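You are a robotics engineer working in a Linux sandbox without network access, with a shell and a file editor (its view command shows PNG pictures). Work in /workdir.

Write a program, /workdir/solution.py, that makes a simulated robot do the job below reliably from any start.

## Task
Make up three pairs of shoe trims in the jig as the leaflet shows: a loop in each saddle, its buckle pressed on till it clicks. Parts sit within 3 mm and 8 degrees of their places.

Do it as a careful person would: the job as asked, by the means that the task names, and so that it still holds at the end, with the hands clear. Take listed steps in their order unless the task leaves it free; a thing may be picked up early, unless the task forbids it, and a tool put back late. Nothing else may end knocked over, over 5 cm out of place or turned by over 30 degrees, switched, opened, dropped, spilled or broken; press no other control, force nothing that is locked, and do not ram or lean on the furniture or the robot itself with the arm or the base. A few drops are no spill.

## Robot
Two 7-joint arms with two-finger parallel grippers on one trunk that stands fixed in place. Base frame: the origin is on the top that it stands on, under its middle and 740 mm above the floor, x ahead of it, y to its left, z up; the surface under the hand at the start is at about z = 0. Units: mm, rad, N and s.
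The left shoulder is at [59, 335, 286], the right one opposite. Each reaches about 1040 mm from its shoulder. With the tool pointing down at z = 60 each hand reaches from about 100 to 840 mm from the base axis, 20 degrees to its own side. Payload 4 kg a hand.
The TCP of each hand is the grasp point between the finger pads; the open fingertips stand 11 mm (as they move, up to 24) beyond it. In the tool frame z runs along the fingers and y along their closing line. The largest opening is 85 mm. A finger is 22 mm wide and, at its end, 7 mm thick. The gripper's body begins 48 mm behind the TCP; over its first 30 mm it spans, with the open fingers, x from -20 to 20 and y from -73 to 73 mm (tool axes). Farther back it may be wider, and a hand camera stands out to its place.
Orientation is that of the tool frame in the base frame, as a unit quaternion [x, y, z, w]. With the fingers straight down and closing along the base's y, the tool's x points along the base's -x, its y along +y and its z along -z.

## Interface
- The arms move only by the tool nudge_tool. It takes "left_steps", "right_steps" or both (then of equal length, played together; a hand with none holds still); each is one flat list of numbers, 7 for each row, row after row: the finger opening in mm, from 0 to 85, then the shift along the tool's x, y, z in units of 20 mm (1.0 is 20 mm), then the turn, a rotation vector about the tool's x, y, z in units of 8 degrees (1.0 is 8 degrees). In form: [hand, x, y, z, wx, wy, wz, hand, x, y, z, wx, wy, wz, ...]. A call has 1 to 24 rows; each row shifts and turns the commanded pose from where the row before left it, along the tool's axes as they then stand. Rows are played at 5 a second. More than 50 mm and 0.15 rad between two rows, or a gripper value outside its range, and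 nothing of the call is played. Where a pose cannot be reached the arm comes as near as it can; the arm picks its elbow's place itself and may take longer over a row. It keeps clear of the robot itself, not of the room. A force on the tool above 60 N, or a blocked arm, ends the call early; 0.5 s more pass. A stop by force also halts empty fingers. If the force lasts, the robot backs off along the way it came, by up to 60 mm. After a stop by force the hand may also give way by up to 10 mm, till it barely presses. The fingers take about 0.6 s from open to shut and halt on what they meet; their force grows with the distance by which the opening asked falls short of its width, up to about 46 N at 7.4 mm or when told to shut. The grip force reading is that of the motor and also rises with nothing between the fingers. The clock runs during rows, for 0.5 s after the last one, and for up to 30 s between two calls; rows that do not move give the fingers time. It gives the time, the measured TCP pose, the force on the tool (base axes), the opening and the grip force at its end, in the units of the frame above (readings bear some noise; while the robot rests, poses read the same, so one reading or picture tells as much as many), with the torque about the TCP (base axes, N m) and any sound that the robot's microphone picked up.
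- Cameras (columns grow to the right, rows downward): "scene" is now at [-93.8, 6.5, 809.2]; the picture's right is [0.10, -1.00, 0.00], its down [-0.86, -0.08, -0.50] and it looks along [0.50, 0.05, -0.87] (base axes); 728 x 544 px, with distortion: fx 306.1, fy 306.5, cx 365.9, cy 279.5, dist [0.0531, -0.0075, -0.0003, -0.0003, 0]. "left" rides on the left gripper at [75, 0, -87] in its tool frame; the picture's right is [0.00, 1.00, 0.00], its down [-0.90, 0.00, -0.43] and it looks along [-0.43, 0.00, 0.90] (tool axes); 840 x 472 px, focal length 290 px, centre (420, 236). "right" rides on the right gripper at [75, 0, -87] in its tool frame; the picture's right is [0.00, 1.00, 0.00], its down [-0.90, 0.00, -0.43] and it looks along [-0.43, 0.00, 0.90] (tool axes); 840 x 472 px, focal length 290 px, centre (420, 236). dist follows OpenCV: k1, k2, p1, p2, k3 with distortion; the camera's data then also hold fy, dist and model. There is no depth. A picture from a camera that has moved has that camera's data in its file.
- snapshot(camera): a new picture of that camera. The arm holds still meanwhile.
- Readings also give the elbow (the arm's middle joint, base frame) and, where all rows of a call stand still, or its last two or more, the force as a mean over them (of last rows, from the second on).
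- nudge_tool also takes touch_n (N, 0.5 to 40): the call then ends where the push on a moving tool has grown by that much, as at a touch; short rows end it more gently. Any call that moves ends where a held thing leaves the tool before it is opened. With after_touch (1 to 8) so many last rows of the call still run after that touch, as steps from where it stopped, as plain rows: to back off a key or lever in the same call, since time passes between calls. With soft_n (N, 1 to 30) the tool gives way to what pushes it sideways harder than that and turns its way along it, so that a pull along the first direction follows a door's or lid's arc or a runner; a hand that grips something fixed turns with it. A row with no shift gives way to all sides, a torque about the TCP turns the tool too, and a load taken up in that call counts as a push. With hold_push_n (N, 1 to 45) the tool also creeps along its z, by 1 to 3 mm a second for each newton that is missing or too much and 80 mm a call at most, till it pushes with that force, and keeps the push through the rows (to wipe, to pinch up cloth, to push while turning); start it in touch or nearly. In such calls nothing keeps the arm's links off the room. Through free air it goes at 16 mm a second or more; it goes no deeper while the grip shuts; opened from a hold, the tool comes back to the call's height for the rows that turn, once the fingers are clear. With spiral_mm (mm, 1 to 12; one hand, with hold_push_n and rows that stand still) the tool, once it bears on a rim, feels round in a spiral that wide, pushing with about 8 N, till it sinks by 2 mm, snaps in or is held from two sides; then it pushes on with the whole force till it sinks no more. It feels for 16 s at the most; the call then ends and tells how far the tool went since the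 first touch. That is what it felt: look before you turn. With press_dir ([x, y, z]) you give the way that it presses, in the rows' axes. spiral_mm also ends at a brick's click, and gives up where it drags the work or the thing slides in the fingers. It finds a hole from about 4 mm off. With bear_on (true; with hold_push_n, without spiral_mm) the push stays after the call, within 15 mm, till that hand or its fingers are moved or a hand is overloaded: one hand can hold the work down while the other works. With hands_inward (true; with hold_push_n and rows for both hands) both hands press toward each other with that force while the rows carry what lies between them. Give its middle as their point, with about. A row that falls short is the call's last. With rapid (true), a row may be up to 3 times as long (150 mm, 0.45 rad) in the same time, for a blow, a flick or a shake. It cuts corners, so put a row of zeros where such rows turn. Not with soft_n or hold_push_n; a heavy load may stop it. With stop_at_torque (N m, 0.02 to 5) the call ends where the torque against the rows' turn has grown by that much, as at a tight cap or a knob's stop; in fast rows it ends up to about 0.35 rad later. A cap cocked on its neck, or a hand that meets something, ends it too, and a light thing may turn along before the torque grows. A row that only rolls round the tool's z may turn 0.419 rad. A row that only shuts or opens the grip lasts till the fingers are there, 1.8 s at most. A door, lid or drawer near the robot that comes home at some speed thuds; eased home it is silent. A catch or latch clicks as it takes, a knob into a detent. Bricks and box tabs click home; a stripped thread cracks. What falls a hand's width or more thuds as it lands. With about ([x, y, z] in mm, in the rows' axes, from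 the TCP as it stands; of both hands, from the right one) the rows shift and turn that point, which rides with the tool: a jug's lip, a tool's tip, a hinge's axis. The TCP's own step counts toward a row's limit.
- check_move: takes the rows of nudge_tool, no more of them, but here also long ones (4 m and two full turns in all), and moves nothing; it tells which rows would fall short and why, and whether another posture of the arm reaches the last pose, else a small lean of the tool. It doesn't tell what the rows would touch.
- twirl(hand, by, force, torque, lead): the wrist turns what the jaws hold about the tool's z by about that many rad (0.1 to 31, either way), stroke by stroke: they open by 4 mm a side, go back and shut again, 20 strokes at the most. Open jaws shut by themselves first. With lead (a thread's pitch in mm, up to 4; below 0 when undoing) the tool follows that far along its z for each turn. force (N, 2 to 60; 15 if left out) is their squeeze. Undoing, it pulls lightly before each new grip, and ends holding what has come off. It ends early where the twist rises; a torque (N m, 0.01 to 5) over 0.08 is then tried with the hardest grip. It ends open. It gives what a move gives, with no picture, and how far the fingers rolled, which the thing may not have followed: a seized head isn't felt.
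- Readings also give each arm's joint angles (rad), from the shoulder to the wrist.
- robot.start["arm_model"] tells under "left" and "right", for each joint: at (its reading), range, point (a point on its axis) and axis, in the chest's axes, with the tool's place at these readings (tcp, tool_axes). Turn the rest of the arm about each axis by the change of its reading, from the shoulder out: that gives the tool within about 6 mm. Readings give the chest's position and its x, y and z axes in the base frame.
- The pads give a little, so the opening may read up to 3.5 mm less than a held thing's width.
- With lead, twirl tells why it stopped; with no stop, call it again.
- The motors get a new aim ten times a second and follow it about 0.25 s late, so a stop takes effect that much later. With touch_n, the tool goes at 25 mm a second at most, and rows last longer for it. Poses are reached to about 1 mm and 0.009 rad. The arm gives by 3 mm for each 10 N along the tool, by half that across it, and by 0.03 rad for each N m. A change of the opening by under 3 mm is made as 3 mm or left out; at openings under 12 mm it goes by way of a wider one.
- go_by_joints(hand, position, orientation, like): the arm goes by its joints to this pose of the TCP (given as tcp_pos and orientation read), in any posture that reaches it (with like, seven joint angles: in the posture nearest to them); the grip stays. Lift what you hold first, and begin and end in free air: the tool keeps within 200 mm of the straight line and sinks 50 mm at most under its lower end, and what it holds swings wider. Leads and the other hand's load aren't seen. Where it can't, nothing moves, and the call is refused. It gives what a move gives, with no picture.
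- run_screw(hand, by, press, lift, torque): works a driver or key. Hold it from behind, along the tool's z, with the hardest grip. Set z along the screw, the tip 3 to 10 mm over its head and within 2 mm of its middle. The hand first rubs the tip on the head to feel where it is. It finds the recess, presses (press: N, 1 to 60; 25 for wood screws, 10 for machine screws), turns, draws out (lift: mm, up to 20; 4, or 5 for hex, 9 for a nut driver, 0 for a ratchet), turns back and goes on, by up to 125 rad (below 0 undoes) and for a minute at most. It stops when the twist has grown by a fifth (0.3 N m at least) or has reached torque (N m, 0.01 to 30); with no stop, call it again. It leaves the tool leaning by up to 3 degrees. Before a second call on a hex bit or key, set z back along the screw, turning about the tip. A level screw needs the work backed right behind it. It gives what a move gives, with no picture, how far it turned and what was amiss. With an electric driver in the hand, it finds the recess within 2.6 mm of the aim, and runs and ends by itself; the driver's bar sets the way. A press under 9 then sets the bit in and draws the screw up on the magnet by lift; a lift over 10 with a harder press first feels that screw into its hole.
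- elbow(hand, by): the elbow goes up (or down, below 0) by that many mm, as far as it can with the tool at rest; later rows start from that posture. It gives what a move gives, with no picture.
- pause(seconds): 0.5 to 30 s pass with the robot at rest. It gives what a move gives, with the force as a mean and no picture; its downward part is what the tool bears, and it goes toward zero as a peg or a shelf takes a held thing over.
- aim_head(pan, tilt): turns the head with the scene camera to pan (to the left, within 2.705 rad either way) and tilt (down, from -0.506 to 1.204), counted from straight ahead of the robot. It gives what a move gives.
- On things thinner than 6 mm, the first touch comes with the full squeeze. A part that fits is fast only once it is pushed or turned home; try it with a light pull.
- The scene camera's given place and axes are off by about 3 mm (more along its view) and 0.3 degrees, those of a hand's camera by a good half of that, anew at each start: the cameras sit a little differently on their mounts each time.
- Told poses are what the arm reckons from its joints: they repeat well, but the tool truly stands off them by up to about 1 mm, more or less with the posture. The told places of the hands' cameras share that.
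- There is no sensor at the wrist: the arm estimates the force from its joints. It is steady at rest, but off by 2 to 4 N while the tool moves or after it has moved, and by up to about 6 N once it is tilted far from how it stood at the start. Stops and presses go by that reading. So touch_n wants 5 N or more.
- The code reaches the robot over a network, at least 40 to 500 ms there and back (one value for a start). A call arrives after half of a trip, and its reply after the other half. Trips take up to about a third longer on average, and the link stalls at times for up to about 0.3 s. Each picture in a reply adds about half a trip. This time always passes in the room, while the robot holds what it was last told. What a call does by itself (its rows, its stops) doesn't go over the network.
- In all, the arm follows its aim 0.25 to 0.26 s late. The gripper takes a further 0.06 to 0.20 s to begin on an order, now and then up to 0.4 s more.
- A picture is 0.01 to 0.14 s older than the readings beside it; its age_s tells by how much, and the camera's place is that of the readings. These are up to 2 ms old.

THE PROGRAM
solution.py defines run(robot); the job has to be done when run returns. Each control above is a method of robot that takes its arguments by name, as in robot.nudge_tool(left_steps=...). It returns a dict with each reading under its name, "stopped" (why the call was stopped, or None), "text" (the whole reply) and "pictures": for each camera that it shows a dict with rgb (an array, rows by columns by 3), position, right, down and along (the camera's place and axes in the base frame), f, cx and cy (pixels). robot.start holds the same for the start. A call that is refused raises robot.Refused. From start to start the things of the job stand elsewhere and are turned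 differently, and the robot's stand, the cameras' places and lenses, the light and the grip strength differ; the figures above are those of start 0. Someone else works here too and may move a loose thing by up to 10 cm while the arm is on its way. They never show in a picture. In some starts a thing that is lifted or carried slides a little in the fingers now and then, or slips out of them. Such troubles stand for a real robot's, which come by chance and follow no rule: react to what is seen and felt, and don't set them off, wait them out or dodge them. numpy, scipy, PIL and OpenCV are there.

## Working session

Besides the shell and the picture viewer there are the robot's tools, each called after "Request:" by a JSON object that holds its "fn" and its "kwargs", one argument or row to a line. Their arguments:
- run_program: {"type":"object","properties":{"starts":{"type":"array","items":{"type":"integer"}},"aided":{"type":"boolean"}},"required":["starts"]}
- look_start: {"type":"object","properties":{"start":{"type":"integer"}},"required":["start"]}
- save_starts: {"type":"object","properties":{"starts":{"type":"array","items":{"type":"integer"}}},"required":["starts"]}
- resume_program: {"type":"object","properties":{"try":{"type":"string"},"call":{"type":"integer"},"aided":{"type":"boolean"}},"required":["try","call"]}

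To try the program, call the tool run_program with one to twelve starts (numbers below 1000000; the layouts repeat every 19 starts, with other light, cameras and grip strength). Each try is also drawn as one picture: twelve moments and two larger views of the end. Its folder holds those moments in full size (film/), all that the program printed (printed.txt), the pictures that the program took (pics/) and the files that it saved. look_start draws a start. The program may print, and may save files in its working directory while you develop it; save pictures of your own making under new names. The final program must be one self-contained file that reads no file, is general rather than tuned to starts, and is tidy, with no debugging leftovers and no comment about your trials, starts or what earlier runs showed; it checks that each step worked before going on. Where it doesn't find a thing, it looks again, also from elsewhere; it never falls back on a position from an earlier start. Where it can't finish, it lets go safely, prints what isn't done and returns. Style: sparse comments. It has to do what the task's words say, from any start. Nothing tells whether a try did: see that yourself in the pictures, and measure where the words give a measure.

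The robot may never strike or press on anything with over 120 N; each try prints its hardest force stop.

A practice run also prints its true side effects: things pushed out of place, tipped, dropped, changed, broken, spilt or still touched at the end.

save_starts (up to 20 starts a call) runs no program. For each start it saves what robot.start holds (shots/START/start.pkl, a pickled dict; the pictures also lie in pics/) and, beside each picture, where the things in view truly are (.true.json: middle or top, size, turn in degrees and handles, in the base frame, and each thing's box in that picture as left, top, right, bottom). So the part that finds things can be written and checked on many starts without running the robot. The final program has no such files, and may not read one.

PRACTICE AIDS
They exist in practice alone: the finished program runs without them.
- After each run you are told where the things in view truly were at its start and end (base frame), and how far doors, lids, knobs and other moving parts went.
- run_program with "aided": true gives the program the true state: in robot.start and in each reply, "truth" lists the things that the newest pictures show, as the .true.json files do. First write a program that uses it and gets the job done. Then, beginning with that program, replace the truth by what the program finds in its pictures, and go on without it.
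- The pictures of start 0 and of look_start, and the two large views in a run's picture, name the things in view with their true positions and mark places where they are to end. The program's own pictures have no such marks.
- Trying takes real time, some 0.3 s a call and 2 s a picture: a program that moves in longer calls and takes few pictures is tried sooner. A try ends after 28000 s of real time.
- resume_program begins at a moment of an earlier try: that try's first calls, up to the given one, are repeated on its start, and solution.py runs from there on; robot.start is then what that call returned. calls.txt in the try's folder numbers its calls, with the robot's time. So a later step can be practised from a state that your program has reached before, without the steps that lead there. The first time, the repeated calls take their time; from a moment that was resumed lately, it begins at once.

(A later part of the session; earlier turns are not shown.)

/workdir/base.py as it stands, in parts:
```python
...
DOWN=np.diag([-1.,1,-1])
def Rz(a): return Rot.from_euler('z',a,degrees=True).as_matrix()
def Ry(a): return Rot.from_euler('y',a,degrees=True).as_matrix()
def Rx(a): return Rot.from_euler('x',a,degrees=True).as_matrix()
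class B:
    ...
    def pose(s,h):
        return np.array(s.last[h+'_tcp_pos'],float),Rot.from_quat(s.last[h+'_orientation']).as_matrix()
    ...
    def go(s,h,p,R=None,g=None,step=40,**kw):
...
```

```bash
cd /workdir; cat >> base.py <<'E'
def rotv(w): return Rot.from_rotvec(w).as_matrix()
class Kin:
    def __init__(s,start,h):
        m=start['arm_model'][h]; s.at=np.array(m['at']); s.lim=np.array(m['range']); s.pt=np.array(m['point']); s.ax=np.array(m['axis'])
        s.ax/=np.linalg.norm(s.ax,axis=1)[:,None]
        s.tcp=np.array(m['tcp']); s.R0=Rot.from_matrix(np.array(m['tool_axes']).T).as_matrix()
        s.c=np.array(start['chest position']); s.C=np.array(start['chest axes']).T
    def fk(s,q):
        R,t=s.C.copy(),s.c.copy(); P=[];A=[]
        for i in range(7):
            P.append(R@s.pt[i]+t); A.append(R@s.ax[i])
            Q=rotv(s.ax[i]*(q[i]-s.at[i])); t=t+R@(s.pt[i]-Q@s.pt[i]); R=R@Q
        return R@s.tcp+t,R@s.R0,np.array(P),np.array(A)
    def ik(s,p,R,q=None):
        if q is None:
            az=np.arctan2(p[1]-s.pt[0,1],p[0]-s.pt[0,0]); yaw=np.arctan2(-R[1,0],-R[0,0])
            q=np.array([-az,0.5,0,1.6,0,1.0,(np.pi/2+yaw-az+np.pi)%(2*np.pi)-np.pi])
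        for _ in range(60):
            x,Q,P,A=s.fk(q)
            e=np.r_[(p-x)/300,Rot.from_matrix(R@Q.T).as_rotvec()]
            J=np.r_[np.cross(A,x-P).T/300,A.T]
            Jp=J.T@np.linalg.inv(J@J.T+1e-4*np.eye(6))
            g=np.zeros(7); g[2]=-q[2]
            d=Jp@e+0.5*(np.eye(7)-Jp@J)@g
            q=np.clip(q+d*min(1,0.4/max(abs(d).max(),1e-9)),s.lim[:,0]+.03,s.lim[:,1]-.03)
        return q,np.linalg.norm(e)
def look(target,d,up,dist):
    d=np.array(d,float); d/=np.linalg.norm(d)
    dn=np.array(up,float); dn-=d*(dn@d); dn/=np.linalg.norm(dn)
    C=np.stack([np.cross(dn,d),dn,d],1)
    T=np.array([[0,1,0],[-0.9031,0,-0.4295],[-0.4295,0,0.9031]]).T
    R=Rot.from_matrix(C@T.T).as_matrix()
    return np.array(target)-d*dist-R@np.array([75,0,-87]),R
def jgo(b,h,p,R):
    k=Kin(b.r.start,h); q,e=k.ik(np.array(p,float),R)
    b.last=b.r.go_by_joints(hand=h,position=[float(x) for x in p],orientation=[float(x) for x in Rot.from_matrix(R).as_quat()],like=[float(x) for x in q])
    print('J',h,np.round(p,1),'err',(b.pose(h)[0]-p).round(1),q.round(2),round(e,4),b.last[h+'_joint angles'],b.last[h+'_elbow'],b.last['time'],b.last['stopped'])
def snap(b,c,name):
    r=b.r.snapshot(camera=c); d=dict(r['pictures'][c]); d['tcp'],d['R']=b.pose(c) if c!='scene' else (None,None); d['truth']=r.get('truth'); d['q']=b.last.get(c+'_joint angles')
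    pickle.dump(d,open(name+'.pkl','wb'))
E
python3 - <<'E'
exec(open('base.py').read())
s=pickle.load(open('shots/0/start.pkl','rb'))
for h in('left','right'):
    k=Kin(s,h); print(k.fk(np.array(s[h+'_joint angles']))[0],s[h+'_tcp_pos'])
    for p in ([300,0,60],[130,250,25],[140,390,25],[200,-100,25],[480,300,25],[160,-175,40],[130,-398,25]):
        q,e=k.ik(np.array(p,float),DOWN); print(h,p,q.round(2),round(e,4),k.fk(q)[2][3].round())
E
cat > ex3.py <<'E'
def run(robot):
    b=B(robot)
    b.go('right',[380,-330,330],DOWN); jgo(b,'right',[350,-380,300],DOWN)
    b.go('left',[380,200,330],DOWN); jgo(b,'left',[330,150,300],DOWN)
    n=0
    def V(p,R):
        nonlocal n
        b.go('left',p,R); b.last=robot.pause(seconds=0.5); print(b.last['left_joint angles'],b.last['left_elbow']); snap(b,'left',f'j{n}'); n+=1
    V([330,0,150],DOWN)
    V([300,0,58],DOWN)
    V([370,0,58],DOWN)
    V([330,-20,58],Rz(-45)@DOWN)
    V([262,-20,58],Rz(-90)@DOWN)
    V([350,-20,58],Rz(-90)@DOWN)
    V([262,0,75],Rz(-90)@Ry(-35)@DOWN)
    V([262,-50,85],Rz(-90)@Ry(-45)@DOWN)
    V([290,-20,60],Rz(-135)@DOWN)
    V([270,0,60],Rz(-180)@DOWN)
    V([300,0,150],Rz(-180)@DOWN)
    V([300,0,150],Rz(-90)@DOWN)
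    V([300,0,150],Rz(-90)@Ry(25)@DOWN)
    V([320,0,150],Ry(25)@DOWN)
    V([320,0,100],Rx(25)@DOWN)
    V([320,0,100],Rx(-25)@DOWN)
    V([280,0,70],Ry(-25)@DOWN)
    b.go('left',[330,200,150],DOWN)
    n=20
    V([390,330,22],DOWN)
    V([420,330,22],DOWN)
    V([350,330,35],DOWN)
    b.go('left',[350,280,80],DOWN)
    V([274,214,60],Rz(-35)@DOWN)
    V([274,214,50],Rz(-80)@DOWN)
    V([260,190,50],Rz(-125)@DOWN)
    V([274,214,60],Rz(-125)@Ry(-30)@DOWN)
    V([250,230,50],Rz(-215)@DOWN)
    V([285,194,140],Rz(-171)@DOWN)
    V([285,194,120],Rz(-81)@DOWN)
    V([285,194,120],Rz(9)@DOWN)
    V([330,200,60],Rz(9)@DOWN)
    b.go('left',[330,100,200],DOWN)
    n=40
    V([313,-204,50],Rz(-11)@DOWN)
    V([345,-270,45],Rz(-9)@DOWN)
    V([302,-263,45],Rz(-9)@DOWN)
    V([302,-263,45],Rz(-54)@DOWN)
    V([302,-263,45],Rz(-99)@DOWN)
    V([295,-300,45],Rz(-99)@DOWN)
    V([315,-190,65],Rz(-99)@Ry(-35)@DOWN)
    V([260,-255,45],Rz(-189)@DOWN)
    V([260,-255,140],Rz(-99)@DOWN)
    V([260,-255,140],Rz(-9)@DOWN)
E
cat base.py ex3.py > solution.py
```

```text
[428.93685792 166.85870968 317.77906583] [428.4, 166.4, 317.9]
left [300, 0, 60] [ 0.94  0.6   0.    1.97 -0.    0.57  2.2 ] 0.0 [205. 142. 633.]
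left [130, 250, 25] [ 0.83  0.19 -0.01  2.5   0.04  0.04  2.26] 0.9531 [117. 276. 699.]
left [140, 390, 25] [-0.96  0.18 -0.3   2.5   0.73  0.06  3.02] 0.9744 [ 98. 394. 700.]
left [200, -100, 25] [ 1.25  0.73  0.    1.83 -0.    0.57  1.89] 0.0 [153.  64. 599.]
left [480, 300, 25] [ 0.05  0.69 -0.03  1.94  0.04  0.51  3.02] 0.0121 [329. 323. 609.]
left [160, -175, 40] [ 1.37  0.8   0.    1.6  -0.    0.75  1.77] 0.0 [125.  36. 580.]
left [130, -398, 25] [ 1.47  1.44  0.    0.15 -0.    1.55  1.67] 0.0 [106. -85. 341.]
[ 455.10866997 -296.08292683  254.9679705 ] [455.4, -296.3, 255.3]
right [300, 0, 60] [ 1.41  0.68  0.69  1.99 -0.66  0.71 -3.02] 0.4279 [110. -67. 611.]
right [130, 250, 25] [-1.3  -1.82 -0.85  1.23 -2.06  2.01 -3.02] 0.9709 [-57.  60. 178.]
right [140, 390, 25] [-1.62 -1.61 -0.5   0.31 -2.62  1.8  -3.02] 1.4868 [ 74.  90. 265.]
right [200, -100, 25] [ 1.33  0.57  0.42  2.45 -0.94  0.27 -3.02] 0.169 [ 120. -108.  639.]
right [480, 300, 25] [ 0.96  1.52  0.26  0.06 -0.3   1.62 -3.02] 1.0515 [305.  12. 306.]
right [160, -175, 40] [ 1.23  0.4   0.29  2.5  -1.    0.12 -3.02] 0.4455 [ 120. -176.  673.]
right [130, -398, 25] [-1.22  0.18 -0.41  2.5   0.85  0.07  3.02] 0.9829 [  80. -402.  700.]
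```

Request:
{"fn": "run_program", "kwargs": {
  "starts": [0],
  "aided": true
}}

```text
start 0: the program ran to its end; ended at 147 s after 124 calls; force stops 0; side effects: none; picture: runs/005_start0/film.png
truly, at the start (base frame, mm): slotted loop middle [364.0, 112.0, 21.0], turned -100.0 degrees; slotted loop middle [374.0, 234.0, 15.0], turned -141.0 degrees; slotted loop middle [222.0, -106.0, 12.0], turned 19.0 degrees; slotted loop middle [368.0, 330.0, 6.0], turned 0.0 degrees; slotted loop middle [274.0, 214.0, 24.0], turned 145.0 degrees; slotted loop middle [265.0, 328.0, 6.0], turned -172.0 degrees; pronged buckle middle [203.0, -307.0, 23.0], turned -12.0 degrees; pronged buckle middle [313.0, -204.0, 23.0], turned -11.0 degrees; pronged buckle middle [224.0, -189.0, 23.0], turned -10.0 degrees; pronged buckle middle [302.0, -263.0, 23.0], turned -9.0 degrees; pronged buckle middle [214.0, -248.0, 23.0], turned -8.0 degrees; pronged buckle middle [292.0, -322.0, 23.0], turned -7.0 degrees; leaflet middle [562.0, -81.0, 133.0], turned -100.0 degrees; buckle rest middle [258.0, -255.0, 9.0], turned -100.0 degrees; loop rest middle [285.0, 194.0, 9.0], turned -81.0 degrees; gauge peg middle [355.0, 416.0, 45.0], turned -90.0 degrees
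truly, at the end (base frame, mm): slotted loop middle [364.0, 112.0, 21.0], turned -100.0 degrees; slotted loop middle [374.0, 234.0, 15.0], turned -141.0 degrees; slotted loop middle [222.0, -106.0, 12.0], turned 19.0 degrees; slotted loop middle [368.0, 330.0, 6.0], turned 0.0 degrees; slotted loop middle [265.0, 328.0, 6.0], turned -172.0 degrees; pronged buckle middle [203.0, -307.0, 23.0], turned -12.0 degrees; pronged buckle middle [313.0, -204.0, 23.0], turned -11.0 degrees; pronged buckle middle [224.0, -189.0, 23.0], turned -10.0 degrees; pronged buckle middle [302.0, -263.0, 23.0], turned -9.0 degrees; pronged buckle middle [214.0, -248.0, 23.0], turned -8.0 degrees; pronged buckle middle [292.0, -322.0, 23.0], turned -7.0 degrees; buckle rest middle [258.0, -255.0, 9.0], turned -100.0 degrees; leaflet middle [562.0, -81.0, 133.0], turned -100.0 degrees; leather swatch middle [357.0, -650.0, 19.0], turned -90.0 degrees; leather swatch middle [279.0, -650.0, 19.0], turned -90.0 degrees; swatch rest middle [240.0, -650.0, 9.0], turned -90.0 degrees
, 2.532] [117.0, 282.0, 700.0]
left to [285. 194. 120.] err [0.5 0.  0.1] [-0.07 -0.09  0.08] F [2.6, -0.5, 0.6] w 85.3 None t 103.9 []
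[1.002, 0.243, 0.55, 2.367, 2.908, -0.578, 1.147] [120.9, 246.0, 694.1]
left to [285. 194. 120.] err [0.4 0.2 0.5] [ 0.    0.   -0.05] F [0.0, -1.4, -0.1] w 85.3 None t 108.3 []
[1.34, 0.321, 0.997, 2.372, 2.684, -0.642, -0.147] [98.8, 198.2, 683.0]
left to [330. 200.  60.] err [-0.2  0.7  0. ] [0.23 0.02 0.29] F [-1.1, 0.6, -0.2] w 85.3 None t 110.7 []
[0.99, 0.538, 0.73, 2.334, 2.384, -0.515, 0.192] [185.8, 151.0, 645.0]
left to [330. 100. 200.] err [ 0.  -0.3  0.2] [0. 0. 0.] F [0.2, -1.3, -1.9] w 85.3 None t 113.6 []
left to [ 313. -204.   50.] err [-1.1 -0.6 -0.7] [ 0.13  0.1  -0.02] F [-0.2, 1.1, -1.1] w 85.3 None t 116.1 []
[1.468, 1.0, 0.7, 1.286, 2.48, -1.086, -0.503] [103.1, -24.1, 509.1]
left to [ 345. -270.   45.] err [-7.1 15.4  0.4] [ 0.12  0.11 -0.76] F [1.1, -1.3, -1.4] w 85.3 None t 118.3 []
[1.398, 1.119, 0.705, 0.997, 2.471, -1.223, -0.611] [132.0, -44.1, 465.9]
left to [ 302. -263.   45.] err [-0.7  0.2 -0.8] [-0.11  0.01  0.28] F [0.2, -0.3, -1.8] w 85.3 None t 120.5 []
[1.468, 1.108, 0.712, 1.04, 2.464, -1.204, -0.667] [106.0, -46.0, 470.0]
left to [ 302. -263.   45.] err [ 0.6 -0.3  0.2] [ 0.15  0.05 -0.16] F [-1.0, -0.7, -1.0] w 85.3 None t 123.8 []
[1.414, 1.082, 0.569, 1.021, 2.602, -1.175, 0.051] [125.0, -38.0, 479.9]
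left to [ 302. -263.   45.] err [0.4 0.  0.9] [-0.16  0.01 -0.01] F [-1.3, 0.6, -0.4] w 85.3 None t 127.0 []
[1.377, 1.059, 0.468, 1.037, 2.691, -1.136, 0.796] [137.0, -29.9, 489.1]
left to [ 295. -300.   45.] err [ 2.8 13.  -0.2] [ 0.    0.   -0.08] F [0.2, -0.9, -1.0] w 85.3 None t 129.1 []
[1.375, 1.11, 0.473, 0.913, 2.686, -1.201, 0.75] [138.9, -40.0, 470.1]
left to [ 315. -190.   65.] err [0.1 0.8 0.4] [ 0.09  0.09 -0.13] F [-1.0, -1.1, -0.2] w 85.3 None t 132.4 []
[0.611, 0.812, -0.407, 1.847, 2.201, -0.215, 1.785] [311.9, 160.9, 578.0]
left to [ 260. -255.   45.] err [ 0.4 -0.7  0.5] [ 0.11 -0.12 -0.06] F [-0.2, 0.8, 1.0] w 85.3 None t 136.8 []
[1.445, 1.011, 0.447, 1.145, 2.712, -1.073, 2.316] [111.0, -24.0, 507.1]
left to [ 260. -255.  140.] err [-0.3 -0.5  0.4] [0.25 0.06 0.24] F [-0.1, -2.3, -1.1] w 85.3 None t 141.3 []
[1.571, 0.967, 0.805, 1.054, 2.491, -1.358, 0.853] [68.0, -18.8, 521.0]
left to [ 260. -255.  140.] err [ 0.  -0.5  0.1] [-0.24 -0.1   0.17] F [-1.5, -1.1, 0.0] w 85.3 None t 145.9 []
[1.66, 1.051, 1.091, 1.072, 2.253, -1.454, -0.602] [36.0, -36.9, 490.1]
```

```bash
cd /workdir; cut -c1-220 runs/004_start0/printed.txt | sed 's/ None t / /' | awk 'NR<=14 || NR%6==0 || NR%6==1'
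```

```text
cut: runs/004_start0/printed.txt: No such file or directory
```

```bash
cd /workdir; cut -c1-200 runs/005_start0/printed.txt | sed 's/ None t / /; s/ F \[.*\] w 85.3//' | head -62
```

```text
right to [ 380. -330.  330.] err [-0.2 -0.4  0. ] [ 0.23  0.   -0.23] 1.4 []
J right [ 350 -380  300] err [0.1 0.3 0.2] [-0.17 -0.01  0.01  1.9   0.    1.26  3.02] 0.2928 [1.464, -0.335, 1.309, 1.925, 0.337, 1.319, 2.882] [55.9, -463.0, 684.9] 10.0 None
left to [380. 200. 330.] err [-0.4 -0.5  0.4] [-0.11 -0.23  0.  ] 11.1 []
J left [330 150 300] err [ 0.1 -0.1 -0.5] [ 0.58  0.06 -0.    1.82 -0.    1.26  2.56] 0.0 [0.483, 0.066, -0.106, 1.817, 0.007, 1.262, 2.548] [87.1, 321.9, 706.0] 14.3 None
left to [330.   0. 150.] err [ 0.  -0.5  0.1] [ 0.   -0.23  0.11] 16.2 []
[0.794, 0.463, -0.124, 1.813, 0.073, 0.866, 2.187] [195.1, 200.2, 662.8]
left to [300.   0.  58.] err [ 0.2  0.1 -0.1] [ 0.   -0.23  0.11] 18.7 []
[0.874, 0.606, -0.091, 1.97, 0.099, 0.567, 2.107] [216.9, 150.0, 631.8]
left to [370.   0.  58.] err [ 0.6 -0.4 -1.1] [ 0.34  0.46 -0.46] 20.9 []
[0.754, 0.677, -0.091, 1.806, 0.094, 0.668, 2.25] [256.1, 154.0, 614.0]
left to [330. -20.  58.] err [ 0.  -0.2  1. ] [-0.21  0.09  0.23] 24.0 []
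[0.707, 0.679, -0.298, 1.845, 0.3, 0.661, 2.738] [263.1, 164.0, 615.0]
left to [262. -20.  58.] err [-0.3  0.6 -0.4] [-0.16 -0.   -0.08] 27.3 []
[0.49, 0.785, -0.84, 1.967, 0.845, 0.78, 2.885] [323.1, 198.0, 587.0]
left to [350. -20.  58.] err [-0.1 -0.3 -0.5] [-0.16  0.16 -0.16] 29.8 []
[0.278, 0.953, -1.018, 1.787, 0.974, 0.993, 3.011] [389.1, 244.9, 533.9]
left to [262.   0.  75.] err [-0.1 -0.4  1.4] [ 0.36  0.03 -0.18] 33.3 []
[-0.126, 1.016, -1.218, 2.456, 2.136, 0.531, 1.99] [410.1, 383.9, 512.9]
left to [262. -50.  85.] err [-0.3 -0.4  0.5] [-0.15  0.2   0.27] 35.5 []
[-0.12, 1.243, -1.297, 2.456, 2.4, 0.681, 1.876] [452.0, 387.0, 427.0]
left to [290. -20.  60.] err [0.1 0.4 0.3] [ 0.04 -0.11 -0.23] 39.8 []
[1.264, 0.634, 0.393, 1.944, 2.756, -0.635, 1.733] [141.9, 93.1, 623.7]
left to [270.   0.  60.] err [-0.4  0.3 -0.3] [-0.11 -0.11 -0.11] 43.1 []
[1.244, 0.588, 0.337, 2.035, 2.796, -0.571, 2.473] [141.2, 109.1, 635.0]
left to [300.   0. 150.] err [ 0.8 -0.5  0.5] [-0.11 -0.11 -0.  ] 45.8 []
[1.241, 0.442, 0.414, 1.885, 2.913, -0.86, 2.428] [125.1, 160.0, 665.1]
left to [300.   0. 150.] err [-0.1  0.  -0.3] [0.16 0.   0.16] 50.2 []
[1.531, 0.525, 0.845, 1.895, 2.658, -0.939, 1.114] [75.9, 116.0, 648.2]
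left to [300.   0. 150.] err [-1.   0.4  0.3] [ 0.34  0.18 -0.04] 52.9 []
[1.578, 0.812, 0.867, 1.531, 2.852, -1.379, 0.888] [66.0, 21.9, 572.0]
left to [320.   0. 150.] err [ 0.3  0.2 -0.2] [ 0.04 -0.04 -0.36] 57.4 []
[1.29, 0.887, 1.086, 1.567, 2.302, -1.641, -0.035] [160.0, 15.9, 547.9]
left to [320.   0. 100.] err [ 0.2 -0.9  0.1] [-0.04 -0.11 -0.02] 60.4 []
[1.677, 1.108, 1.262, 1.548, 2.48, -1.442, -0.354] [30.0, -47.9, 467.9]
left to [320.   0. 100.] err [-0.1  0.6 -0.2] [ 0.18 -0.25 -0.06] 63.6 []
[1.337, 0.621, 0.96, 2.241, 1.747, -0.88, 0.63] [126.2, 90.0, 625.0]
left to [280.   0.  70.] err [ 0.1 -0.8  0.4] [-0.05  0.18  0.22] 68.4 []
[1.984, 0.766, 0.998, 2.215, 2.436, -0.347, -0.546] [-51.2, 56.0, 585.0]
left to [330. 200. 150.] err [ 0.7 -0.6 -0.9] [-0.11 -0.11  0.  ] 72.2 []
left to [390. 330.  22.] err [-0.6  0.8  0. ] [-0.23  0.    0.  ] 74.0 []
[0.431, 0.665, 0.602, 2.262, 2.244, -0.468, 0.906] [300.9, 226.1, 615.0]
left to [420. 330.  22.] err [0.7 0.5 0.1] [0.34 0.   0.  ] 76.9 []
[0.457, 0.709, 0.644, 2.162, 2.293, -0.541, 0.833] [311.0, 213.9, 603.0]
left to [350. 330.  35.] err [-0.6  0.6  0.8] [-0.34 -0.23 -0.11] 79.2 []
[0.436, 0.581, 0.599, 2.379, 2.243, -0.412, 0.941] [275.0, 237.0, 636.1]
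left to [350. 280.  80.] err [0.1 0.4 0.1] [ 0.23  0.   -0.23] 81.4 []
left to [274. 214.  60.] err [-0.2 -1.  -0.7] [ 0.14  0.07 -0.02] 83.0 []
[0.909, 0.433, 0.536, 2.496, 2.454, -0.342, 0.852] [175.1, 193.0, 667.2]
left to [274. 214.  50.] err [ 0.1 -0.2  0.5] [0.16 0.01 0.14] 86.3 []
[0.707, 0.442, 0.271, 2.498, 2.665, -0.246, 1.398] [200.9, 217.1, 666.1]
left to [260. 190.  50.] err [-0.5 -0.5  0.1] [-0.05  0.1  -0.33] 89.6 []
[0.782, 0.44, 0.222, 2.498, 2.719, -0.234, 2.018] [192.0, 207.1, 666.1]
left to [274. 214.  60.] err [0.  0.4 0. ] [-0.28 -0.07  0.1 ] 92.5 []
[-0.162, 0.604, -0.161, 2.328, 2.552, -0.621, 2.751] [294.0, 373.9, 632.9]
left to [250. 230.  50.] err [ 5.  -6.3  2.3] [-1.    7.57 21.27] 96.5 []
[0.258, 0.454, -0.154, 2.466, 3.079, -0.326, 3.04] [239.0, 288.1, 664.3]
left to [285. 194. 140.] err [ 0.1 -0.2  0.4] [-0.01  0.11  0.29] 99.4 []
[0.778, 0.175, 0.272, 2.325, 3.063, -0.653, 2.532] [117.0, 282.0, 700.0]
left to [285. 194. 120.] err [0.5 0.  0.1] [-0.07 -0.09  0.08] 103.9 []
[1.002, 0.243, 0.55, 2.367, 2.908, -0.578, 1.147] [120.9, 246.0, 694.1]
left to [285. 194. 120.] err [0.4 0.2 0.5] [ 0.    0.   -0.05] 108.3 []
[1.34, 0.321, 0.997, 2.372, 2.684, -0.642, -0.147] [98.8, 198.2, 683.0]
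```

```bash
cd /workdir; cat > vt.py <<'E'
import pickle,cv2,numpy as np
from PIL import Image,ImageDraw
def LD(n,run='005_start0'): return pickle.load(open(f'/workdir/runs/{run}/{n}.pkl','rb'))
def zoom(rgb,box,s,grid=20,g=0.8):
    a=(255*(rgb/255.)**g).astype('u1')
    im=Image.fromarray(a).crop(box).resize(((box[2]-box[0])*s,(box[3]-box[1])*s),Image.BICUBIC)
    if grid:
        d=ImageDraw.Draw(im)
        for x in range(-(-box[0]//grid)*grid,box[2],grid):
            X=(x-box[0])*s; d.line([X,0,X,8],fill=(255,255,0)); d.text((X+2,8),str(x),fill=(255,255,0))
        for y in range(-(-box[1]//grid)*grid,box[3],grid):
            Y=(y-box[1])*s; d.line([0,Y,8,Y],fill=(255,255,0)); d.text((10,Y),str(y),fill=(255,255,0))
    return im
def sheet(ims,cols,path='/workdir/v/a.png'):
    w=max(i.width for i in ims); h=max(i.height for i in ims); W=Image.new('RGB',(w*cols,h*(-(-len(ims)//cols))))
    for k,i in enumerate(ims): W.paste(i,(k%cols*w,k//cols*h))
    W.save(path)
E
python3 - <<'E'
from vt import *
sheet([zoom(LD('j1')['rgb'],(320,30,520,250),4),zoom(LD('j4')['rgb'],(320,30,520,250),4),zoom(LD('j7')['rgb'],(320,90,520,290),4),zoom(LD('j3')['rgb'],(320,50,520,250),4)],2)
E
```

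```text
(no output)
```

View /workdir/v/a.png

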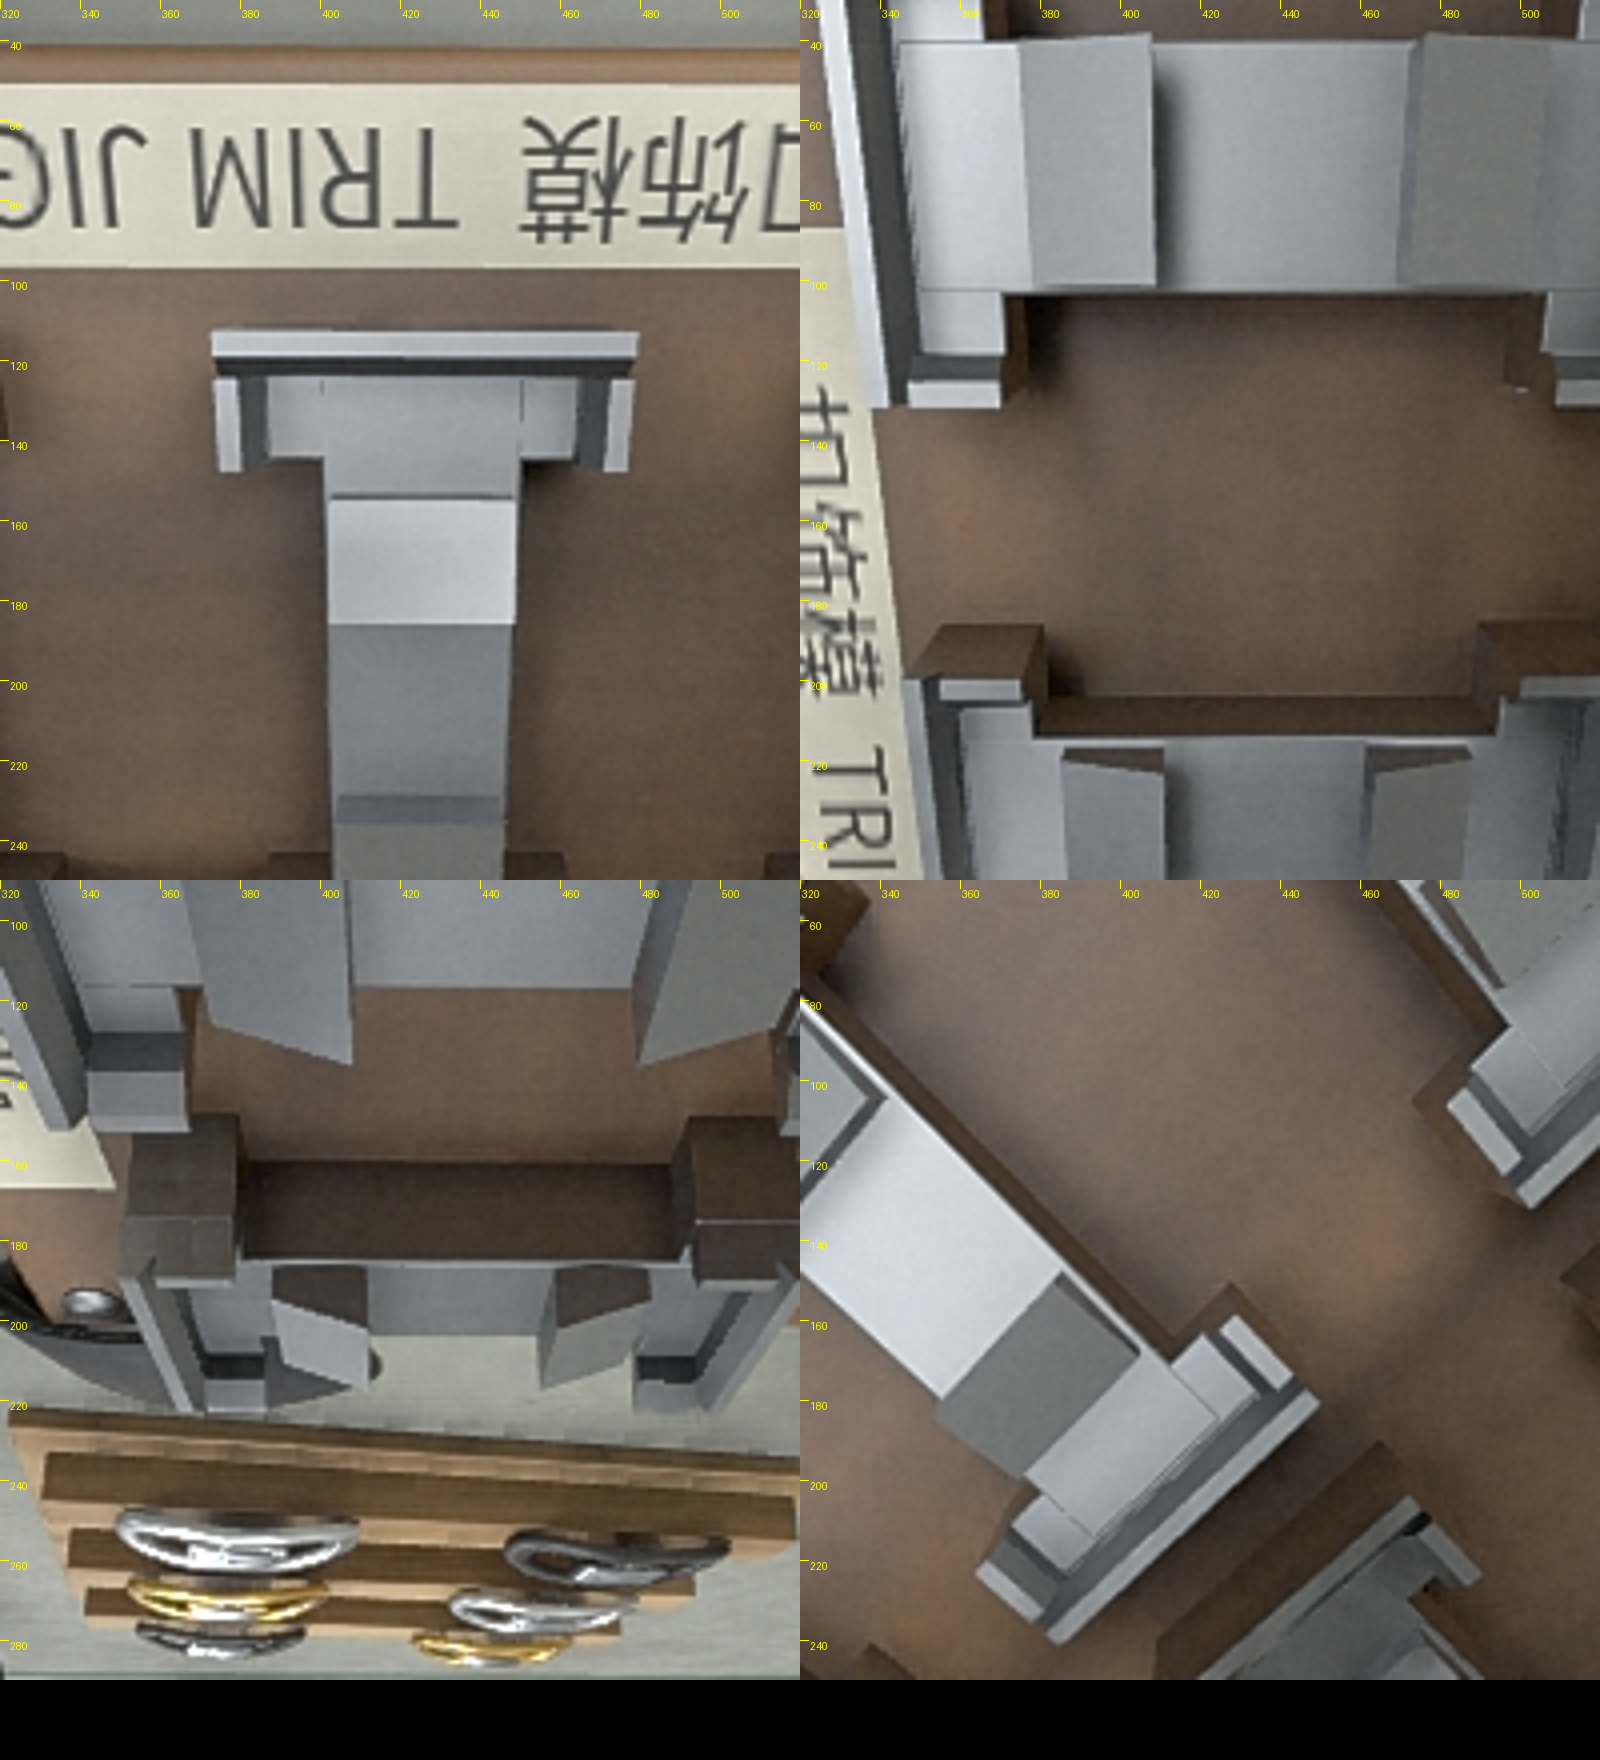

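```bash
cd /workdir; python3 - <<'E'
from vt import *
np.set_printoptions(precision=1,suppress=True)
V={n:LD(n) for n in ['j0','j1','j3','j4','j7']}
def ray(n,u,v):
    p=V[n]; d=p['along']+p['right']*(u-420)/p['f']+p['down']*(v-236)/p['f']; return p['position'],d/np.linalg.norm(d)
def tri(name,*o):
    A=0;b=0
    for n,u,v in o:
        c,d=ray(n,u,v); M=np.eye(3)-np.outer(d,d); A=A+M; b=b+M@c
    X=np.linalg.solve(A,b); print(name,X,[round(np.linalg.norm(np.cross(X-ray(*k)[0],ray(*k)[1])),1) for k in o])
def at(name,n,u,v,z):
    c,d=ray(n,u,v); print(name,c+d*(z-c[2])/d[2])
tri('endwall outer',('j1',373,113),('j4',338,131.5),('j7',333,152.5))
tri('sidewall outer inner end',('j1',375,148),('j4',370,131.7),('j7',367,152.5))
tri('sidewall inner inner end',('j1',380.5,148),('j4',370,125.5),('j7',367,145.5))
tri('floor corner',('j1',387,144.5),('j4',370.5,119),('j7',366,128))
tri('spine',('j1',401,144.5),('j4',371,103),('j7',364,116.5))
tri('support hi',('j1',402,186),('j4',409,101),('j7',408,136))
tri('support lo',('j1',402.3,155),('j4',378,101),('j7',373,126))
tri('support2 hi',('j1',404,236),('j4',473,101.5),('j7',479.5,136))
for z in (33,):
    at('ew','j1',373,113,z);at('ew','j1',479,113,z);at('ew in','j1',479,119,z);at('sw','j1',374,125,z);at('sw','j1',375,148,z);at('sw','j1',380.5,148,z)
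    at('col2','j4',346,200,z); at('col2','j4',375,200,z); at('col2','j4',500,199,z)
sheet([zoom(LD('j0')['rgb'],(270,0,570,240),4)],1)
E
```

```text
endwall outer [237.3  16.3  58.1] [np.float64(29.8), np.float64(30.7), np.float64(7.2)]
sidewall outer inner end [245.9  16.6  58.1] [np.float64(30.0), np.float64(30.5), np.float64(5.6)]
sidewall inner inner end [246.   18.2  57.6] [np.float64(30.1), np.float64(30.5), np.float64(5.7)]
floor corner [245.8  19.7  54.5] [np.float64(30.1), np.float64(30.6), np.float64(5.8)]
spine [246.2  23.8  55.3] [np.float64(30.2), np.float64(30.7), np.float64(5.8)]
support hi [256.4  24.7  60.7] [np.float64(30.5), np.float64(30.5), np.float64(3.7)]
support lo [248.6  24.5  58.1] [np.float64(30.3), np.float64(30.7), np.float64(5.4)]
support2 hi [271.6  25.   61.3] [np.float64(30.3), np.float64(30.3), np.float64(0.6)]
ew [230.8 -16.6  33. ]
ew [230.8  21.4  33. ]
ew in [232.8  21.6  33. ]
sw [234.9 -16.5  33. ]
sw [243.  -16.7  33. ]
sw [243.  -14.6  33. ]
col2 [232.3  18.4  33. ]
col2 [244.1  18.4  33. ]
col2 [294.7  18.6  33. ]
```

View /workdir/v/a.png

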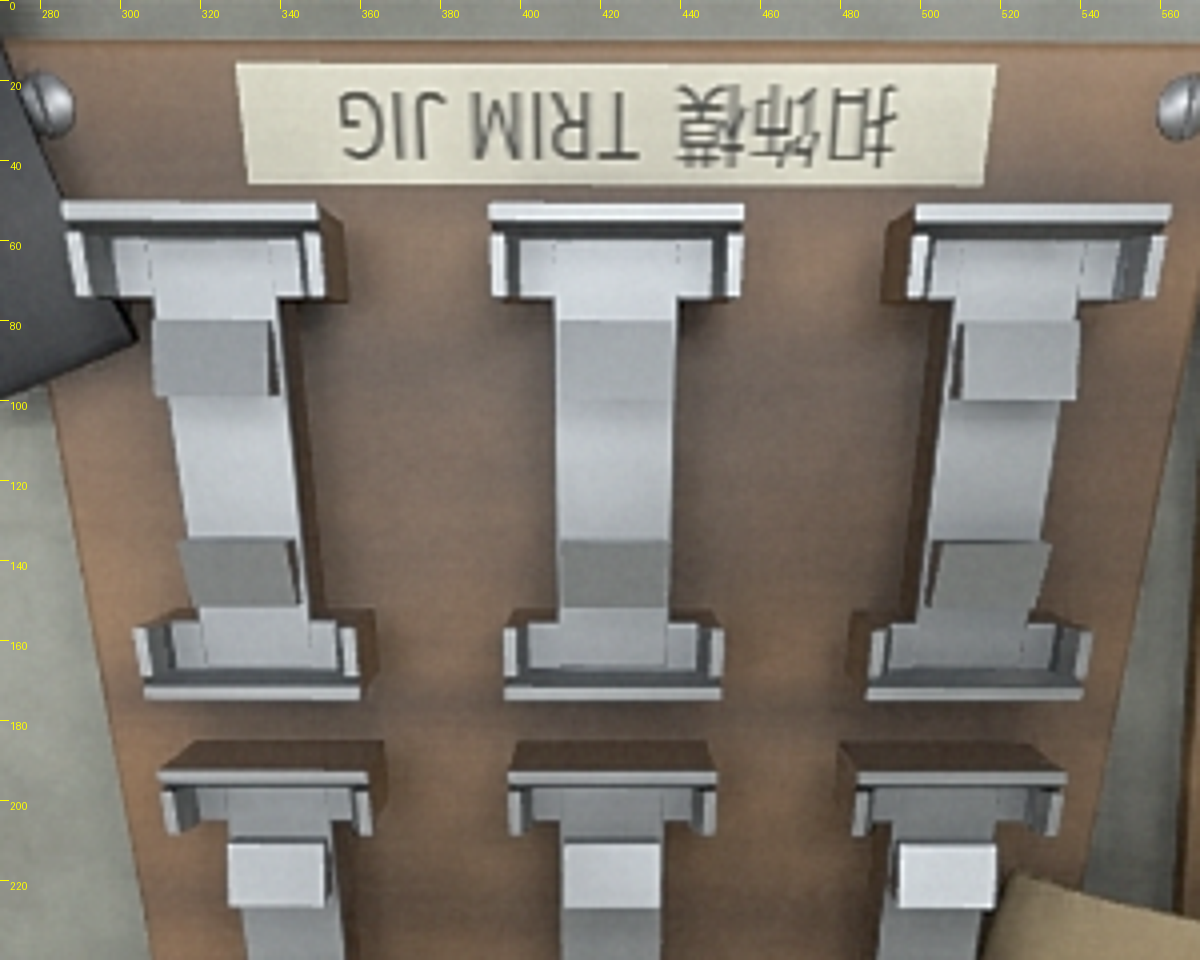

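```bash
cd /workdir; cat > geo.py <<'E'
from vt import *
from scipy.spatial.transform import Rotation as Rot
from scipy.optimize import least_squares
from scipy.ndimage import map_coordinates
np.set_printoptions(precision=2,suppress=True,linewidth=200)
def rotv(w): return Rot.from_rotvec(w).as_matrix()
def Rz(a): return Rot.from_euler('z',a,degrees=True).as_matrix()
M0=Rot.from_matrix(np.array([[0,1,0],[-0.9027,0,-0.4303],[-0.4303,0,0.9027]]).T).as_matrix(); T0=np.array([75,0,-87.4])
def cam(v,e):
    C=np.stack([v['right'],v['down'],v['along']],1)
    return v['position']+C@e[:3],C@rotv(e[3:6]/200)
def proj(v,e,X):
    c,C=cam(v,e); q=(X-c)@C; f=v['f']+(e[6] if len(e)>6 else 0)
    return np.stack([419.5+f*q[:,0]/q[:,2],235.5+f*q[:,1]/q[:,2]],1)
def search(v,uv,n,R,pol=None):
    if 'img' not in v: v['img']=cv2.GaussianBlur(v['rgb'].astype('f4'),(0,0),0.6)
    s=np.arange(-R-1,R+1.01,0.5); t=np.stack([-n[:,1],n[:,0]],1)
    pr=0
    for o in(-1,0,1):
        P=uv[:,None]+s[None,:,None]*n[:,None]+o*t[:,None]
        pr=pr+cv2.remap(v['img'],P[...,0].astype('f4'),P[...,1].astype('f4'),cv2.INTER_CUBIC,borderMode=cv2.BORDER_REPLICATE)/3
    d=pr[:,2:]-pr[:,:-2]; g=np.linalg.norm(d,axis=2); s=s[1:-1]
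    pk=(g[:,1:-1]>=g[:,2:])&(g[:,1:-1]>=g[:,:-2])
    sc=np.minimum(g[:,1:-1],25)*pk*np.exp(-0.5*(s[1:-1]/(0.7*R))**2)
    if pol is not None: sc=sc*((d[:,1:-1].sum(2)*pol[:,None])>=0)
    k=sc.argmax(1)+1; i=np.arange(len(k))
    a,b,c=g[i,k-1],g[i,k],g[i,k+1]
    off=s[k]+0.25*(a-c)/np.minimum(a-2*b+c,-1e-6)
    return off,np.where(sc.max(1)>0,b,0)
def okpx(uv): 
    return (uv[:,0]>4)&(uv[:,0]<835)&(uv[:,1]>4)&(uv[:,1]<468)&((uv[:,1]<275)|((abs(uv[:,0]-420)<90)&(uv[:,1]<400)))
def fit(views,model,x0,names,free,Rs=(5,3,2,1.5),show=None,e0=None,freecam=True):
    x=dict(x0); e=np.zeros(7) if e0 is None else e0.copy()
    for R in Rs:
        obs=[]
        for v in views:
            X,T,vis,pol=model(x,cam(v,e)[0],True); uv=proj(v,e,X); t=proj(v,e,X+0.1*T)-uv; t/=np.linalg.norm(t,axis=1)[:,None]
            n=np.stack([-t[:,1],t[:,0]],1); ok=vis&okpx(uv)&((X-v['position'])@v['along']>20)
            idx=np.where(ok)[0]; off,g=search(v,uv[idx],n[idx],R); k=g>7
            obs.append((idx[k],uv[idx[k]]+off[k,None]*n[idx[k]],n[idx[k]]))
        def res(p):
            y=dict(x); y.update(zip(free,p)); ee=p[len(free):] if freecam else e
            return np.concatenate([((proj(v,ee,model(y,cam(v,ee)[0],False)[0][i])-u)*n).sum(1) for v,(i,u,n) in zip(views,obs)]+[0.05*(p-p0)])
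        p0=np.r_[[x[k] for k in free],e if freecam else []]
        r=least_squares(res,p0,loss='cauchy',f_scale=R/4,max_nfev=12)
        x.update(zip(free,r.x)); 
        if freecam: e=r.x[len(free):]
        print(R,len(r.fun),'med',np.median(abs(r.fun)).round(3),e)
    print({k:round(float(x[k]),2) for k in x})
    return x,e
def draw(v,e,X,box,s,col=(255,0,255)):
    im=zoom(v['rgb'],box,s,grid=0); d=ImageDraw.Draw(im)
    for u,w in (proj(v,e,X)+0.5-box[:2])*s: d.ellipse([u-1.2,w-1.2,u+1.2,w+1.2],fill=col)
    return im
def hit(c,X,boxes):
    d=X-c; out=np.zeros(len(X),bool)
    for lo,hi in boxes:
        a=(np.array(lo)+.3-c)/d; b=(np.array(hi)-.3-c)/d
        t0=np.minimum(a,b).max(1); t1=np.maximum(a,b).min(1); out|=(t0<t1)&(t0<0.995)
    return out
E
cat > g1.py <<'E'
from geo import *
def jig(p,c,full):
    S=[];B=[]
    def seg(a,b,n): S.append((a,b,n))
    class P: pass
    q=P(); q.__dict__.update(p)
    for sx in(-1,1):
        seg([sx*q.xo,-q.yo,q.zt],[sx*q.xo,q.yo,q.zt],6); seg([sx*q.xi,-q.yi,q.zt],[sx*q.xi,q.yi,q.zt],5)
        seg([sx*q.xh,-q.yu,q.zh],[sx*q.xh,q.yu,q.zh],3); seg([sx*q.xl,-q.yu,q.zl],[sx*q.xl,q.yu,q.zl],3)
        seg([sx*q.xp,-q.ys,q.zf],[sx*q.xp,q.ys,q.zf],3)
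        B.append(([min(sx*q.xi,sx*q.xo),-q.yo,0],[max(sx*q.xi,sx*q.xo),q.yo,q.zt]))
        B.append(([min(sx*q.xh,sx*q.xl),-q.yu,0],[max(sx*q.xh,sx*q.xl),q.yu,q.zl]))
        for sy in(-1,1):
            seg([sx*q.xs,sy*q.yo,q.zt],[sx*q.xo,sy*q.yo,q.zt],3); seg([sx*q.xs,sy*q.yi,q.zt],[sx*(q.xi-2),sy*q.yi,q.zt],2)
            seg([sx*q.xs,sy*q.ys,q.zf],[sx*q.xs,sy*q.yp,q.zf],2)
            seg([sx*q.xs,sy*q.yp,q.zf],[sx*q.xp,sy*q.yp,q.zf],2)
            B.append(([min(sx*q.xs,sx*q.xo),min(sy*q.yi,sy*q.yo),0],[max(sx*q.xs,sx*q.xo),max(sy*q.yi,sy*q.yo),q.zt]))
    for sy in(-1,1): seg([-q.xh,sy*q.ys,q.zf],[q.xh,sy*q.ys,q.zf],5)
    B.append(([-q.xo,-q.ys,0],[q.xo,q.ys,q.zf]))
    def pts(S):
        X=[];T=[]
        for a,b,n in S:
            a=np.array(a);b=np.array(b); X.append(a+(b-a)*((np.arange(n)+.5)/n)[:,None]); T.append(np.tile((b-a)/np.linalg.norm(b-a),(n,1)))
        return np.concatenate(X),np.concatenate(T)
    X1,T1=pts(S); O=[np.array([i*q.px/2,j*q.py,0]) for i in(-1,1) for j in(-1,0,1)]
    S=[]
    for (x0,x1,y,z) in((q.bx0,q.bx1,q.by,q.bz),(q.lx0,q.lx1,q.ly,q.lz)):
        seg([x0,-y,z],[x0,y,z],20);seg([x1,-y,z],[x1,y,z],20);seg([x0,y,z],[x1,y,z],int((x1-x0)/8)+2);seg([x0,-y,z],[x1,-y,z],int((x1-x0)/8)+2)
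    X2,T2=pts(S)
    X=np.concatenate([X1+o for o in O]+[X2]); T=np.concatenate([T1]*6+[T2])
    R=Rz(q.yaw); t=np.array([q.x,q.y,0])
    vis=~hit((c-t)@R,X,[(np.array(a)+o,np.array(b)+o) for o in O for a,b in B]) if full else None
    return X@R.T+t,T@R.T,vis,None
if __name__=='__main__':
    V=[LD(f'j{i}') for i in range(17)]
    def at(n,u,v,z):
        p=V[n]; d=p['along']+p['right']*(u-420)/p['f']+p['down']*(v-236)/p['f']; c=p['position']; return c+d*(z-c[2])/d[2]
    for u,v in((392,51),(456,51),(396,175),(397,193),(499,51),(285,50),(409,80),(409,100),(410,135),(410,152)): print(u,v,at(0,u,v,32))
    for u,v in((329,16),(519,16),(516,46),(420,10),(560,100),(282,100)): print(u,v,at(0,u,v,12))
    print(at(2,420,294,12),at(2,420,298,32))
    print([at(4,*k,32) for k in((338,131.5),(346,200))],[at(7,*k,32) for k in((333,152.5),(351,187))])
E
python3 g1.py
```

```text
392 51 [230.75 -17.09  32.  ]
456 51 [230.67  21.54  32.  ]
396 175 [306.16 -17.22  32.  ]
397 193 [319.51 -16.93  32.  ]
499 51 [230.62  47.48  32.  ]
285 50 [230.38 -81.62  32.  ]
409 80 [246.16  -7.05  32.  ]
409 100 [257.5   -7.21  32.  ]
410 135 [278.91  -6.84  32.  ]
410 152 [290.09  -6.98  32.  ]
329 16 [209.57 -57.99  12.  ]
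519 16 [209.33  62.47  12.  ]
516 46 [225.37  62.91  12.  ]
420 10 [206.38  -0.28  12.  ]
560 100 [257.43  98.62  12.  ]
282 100 [257.89 -97.68  12.  ]
[394.6   -0.12  12.  ] [382.08  -0.13  32.  ]
[array([232.09,  44.56,  32.  ]), array([232.04,  18.06,  32.  ])] [array([231.38, -21.67,  32.  ]), array([232.25, -46.51,  32.  ])]
```

```bash
cd /workdir; cat > g1b.py <<'E'
from g1 import *
V=[LD(f'j{i}') for i in range(17)]
p=dict(x=313,y=0,yaw=0,px=88,py=64,xo=37.7,xi=35.5,yo=19.2,yi=17,zt=32,xs=24,zf=26,ys=9.5,xp=33.3,yp=14.9,xh=11,zh=34,xl=22.3,zl=30,yu=9,bx0=-106.5,bx1=82,by=98,bz=12,lx0=-103.5,lx1=-87.5,ly=60.3,lz=12)
p,e=fit(V,jig,p,None,['x','y','yaw','zt','zf'],Rs=(7,5))
p,e=fit(V,jig,p,None,list(p),Rs=(4,3,2,1.5),e0=e)
pickle.dump((p,e),open('jig0.pkl','wb'))
sheet([draw(V[i],e,(lambda r:r[0][r[2]])(jig(p,cam(V[i],e)[0],True)),b,3) for i,b in((1,(280,30,560,280)),(7,(280,30,560,280)),(3,(280,30,560,280)),(9,(280,30,560,280)))],2)
E
time python3 g1b.py
```

```text
7 8112 med 1.019 [-1.54 -0.48  0.42  0.33  0.15 -0.01 -0.41]
5 8120 med 0.546 [-2.21 -0.75  0.59  0.45  0.31  0.13 -0.61]
{'x': 311.62, 'y': 0.27, 'yaw': 0.01, 'px': 88.0, 'py': 64.0, 'xo': 37.7, 'xi': 35.5, 'yo': 19.2, 'yi': 17.0, 'zt': 32.86, 'xs': 24.0, 'zf': 26.06, 'ys': 9.5, 'xp': 33.3, 'yp': 14.9, 'xh': 11.0, 'zh': 34.0, 'xl': 22.3, 'zl': 30.0, 'yu': 9.0, 'bx0': -106.5, 'bx1': 82.0, 'by': 98.0, 'bz': 12.0, 'lx0': -103.5, 'lx1': -87.5, 'ly': 60.3, 'lz': 12.0}Traceback (most recent call last):
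  File "/workdir/g1b.py", line 5, in <module>
    p,e=fit(V,jig,p,None,list(p),Rs=(4,3,2,1.5),e0=e)
        ~~~^^^^^^^^^^^^^^^^^^^^^^^^^^^^^^^^^^^^^^^^^^
  File "/workdir/geo.py", line 45, in fit
    r=least_squares(res,p0,loss='cauchy',f_scale=R/4,max_nfev=12)
    return func(*args, **kwargs)
    vector_fun = VectorFunction(
        fun_wrapped,
    ...<6 lines>...
        workers=workers
    )
    self.J, dct = approx_derivative(
                  ~~~~~~~~~~~~~~~~~^
        self.fun_wrapped, self.x, f0=self.f, **finite_diff_options
        ^^^^^^^^^^^^^^^^^^^^^^^^^^^^^^^^^^^^^^^^^^^^^^^^^^^^^^^^^^
    )
    ^
    J, _nfev = _dense_difference(fun_wrapped, x0, f0, h,
               ~~~~~~~~~~~~~~~~~^^^^^^^^^^^^^^^^^^^^^^^^
                             use_one_sided, method,
                             ^^^^^^^^^^^^^^^^^^^^^^
                             mf)
                             ^^^
    df = [f_eval - f0 for f_eval in f_evals]
                                    ^^^^^^^
    f = np.atleast_1d(self.fun(x, *self.args, **self.kwargs))
                      ~~~~~~~~^^^^^^^^^^^^^^^^^^^^^^^^^^^^^^
    return np.atleast_1d(self.fun(x))
                         ~~~~~~~~^^^
    return self.f(x, *self.args, **self.kwargs)
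           ~~~~~~^^^^^^^^^^^^^^^^^^^^^^^^^^^^^^
  File "/workdir/geo.py", line 43, in res
    return np.concatenate([((proj(v,ee,model(y,cam(v,ee)[0],False)[0][i])-u)*n).sum(1) for v,(i,u,n) in zip(views,obs)]+[0.05*(p-p0)])
                                       ~~~~~~~~~~~~~~~~~~~~~~~~~~~~~~^^^
IndexError: index 652 is out of bounds for axis 0 with size 652

real	0m2.:00s
user	0m4.408s
sys	0m0.123s
```

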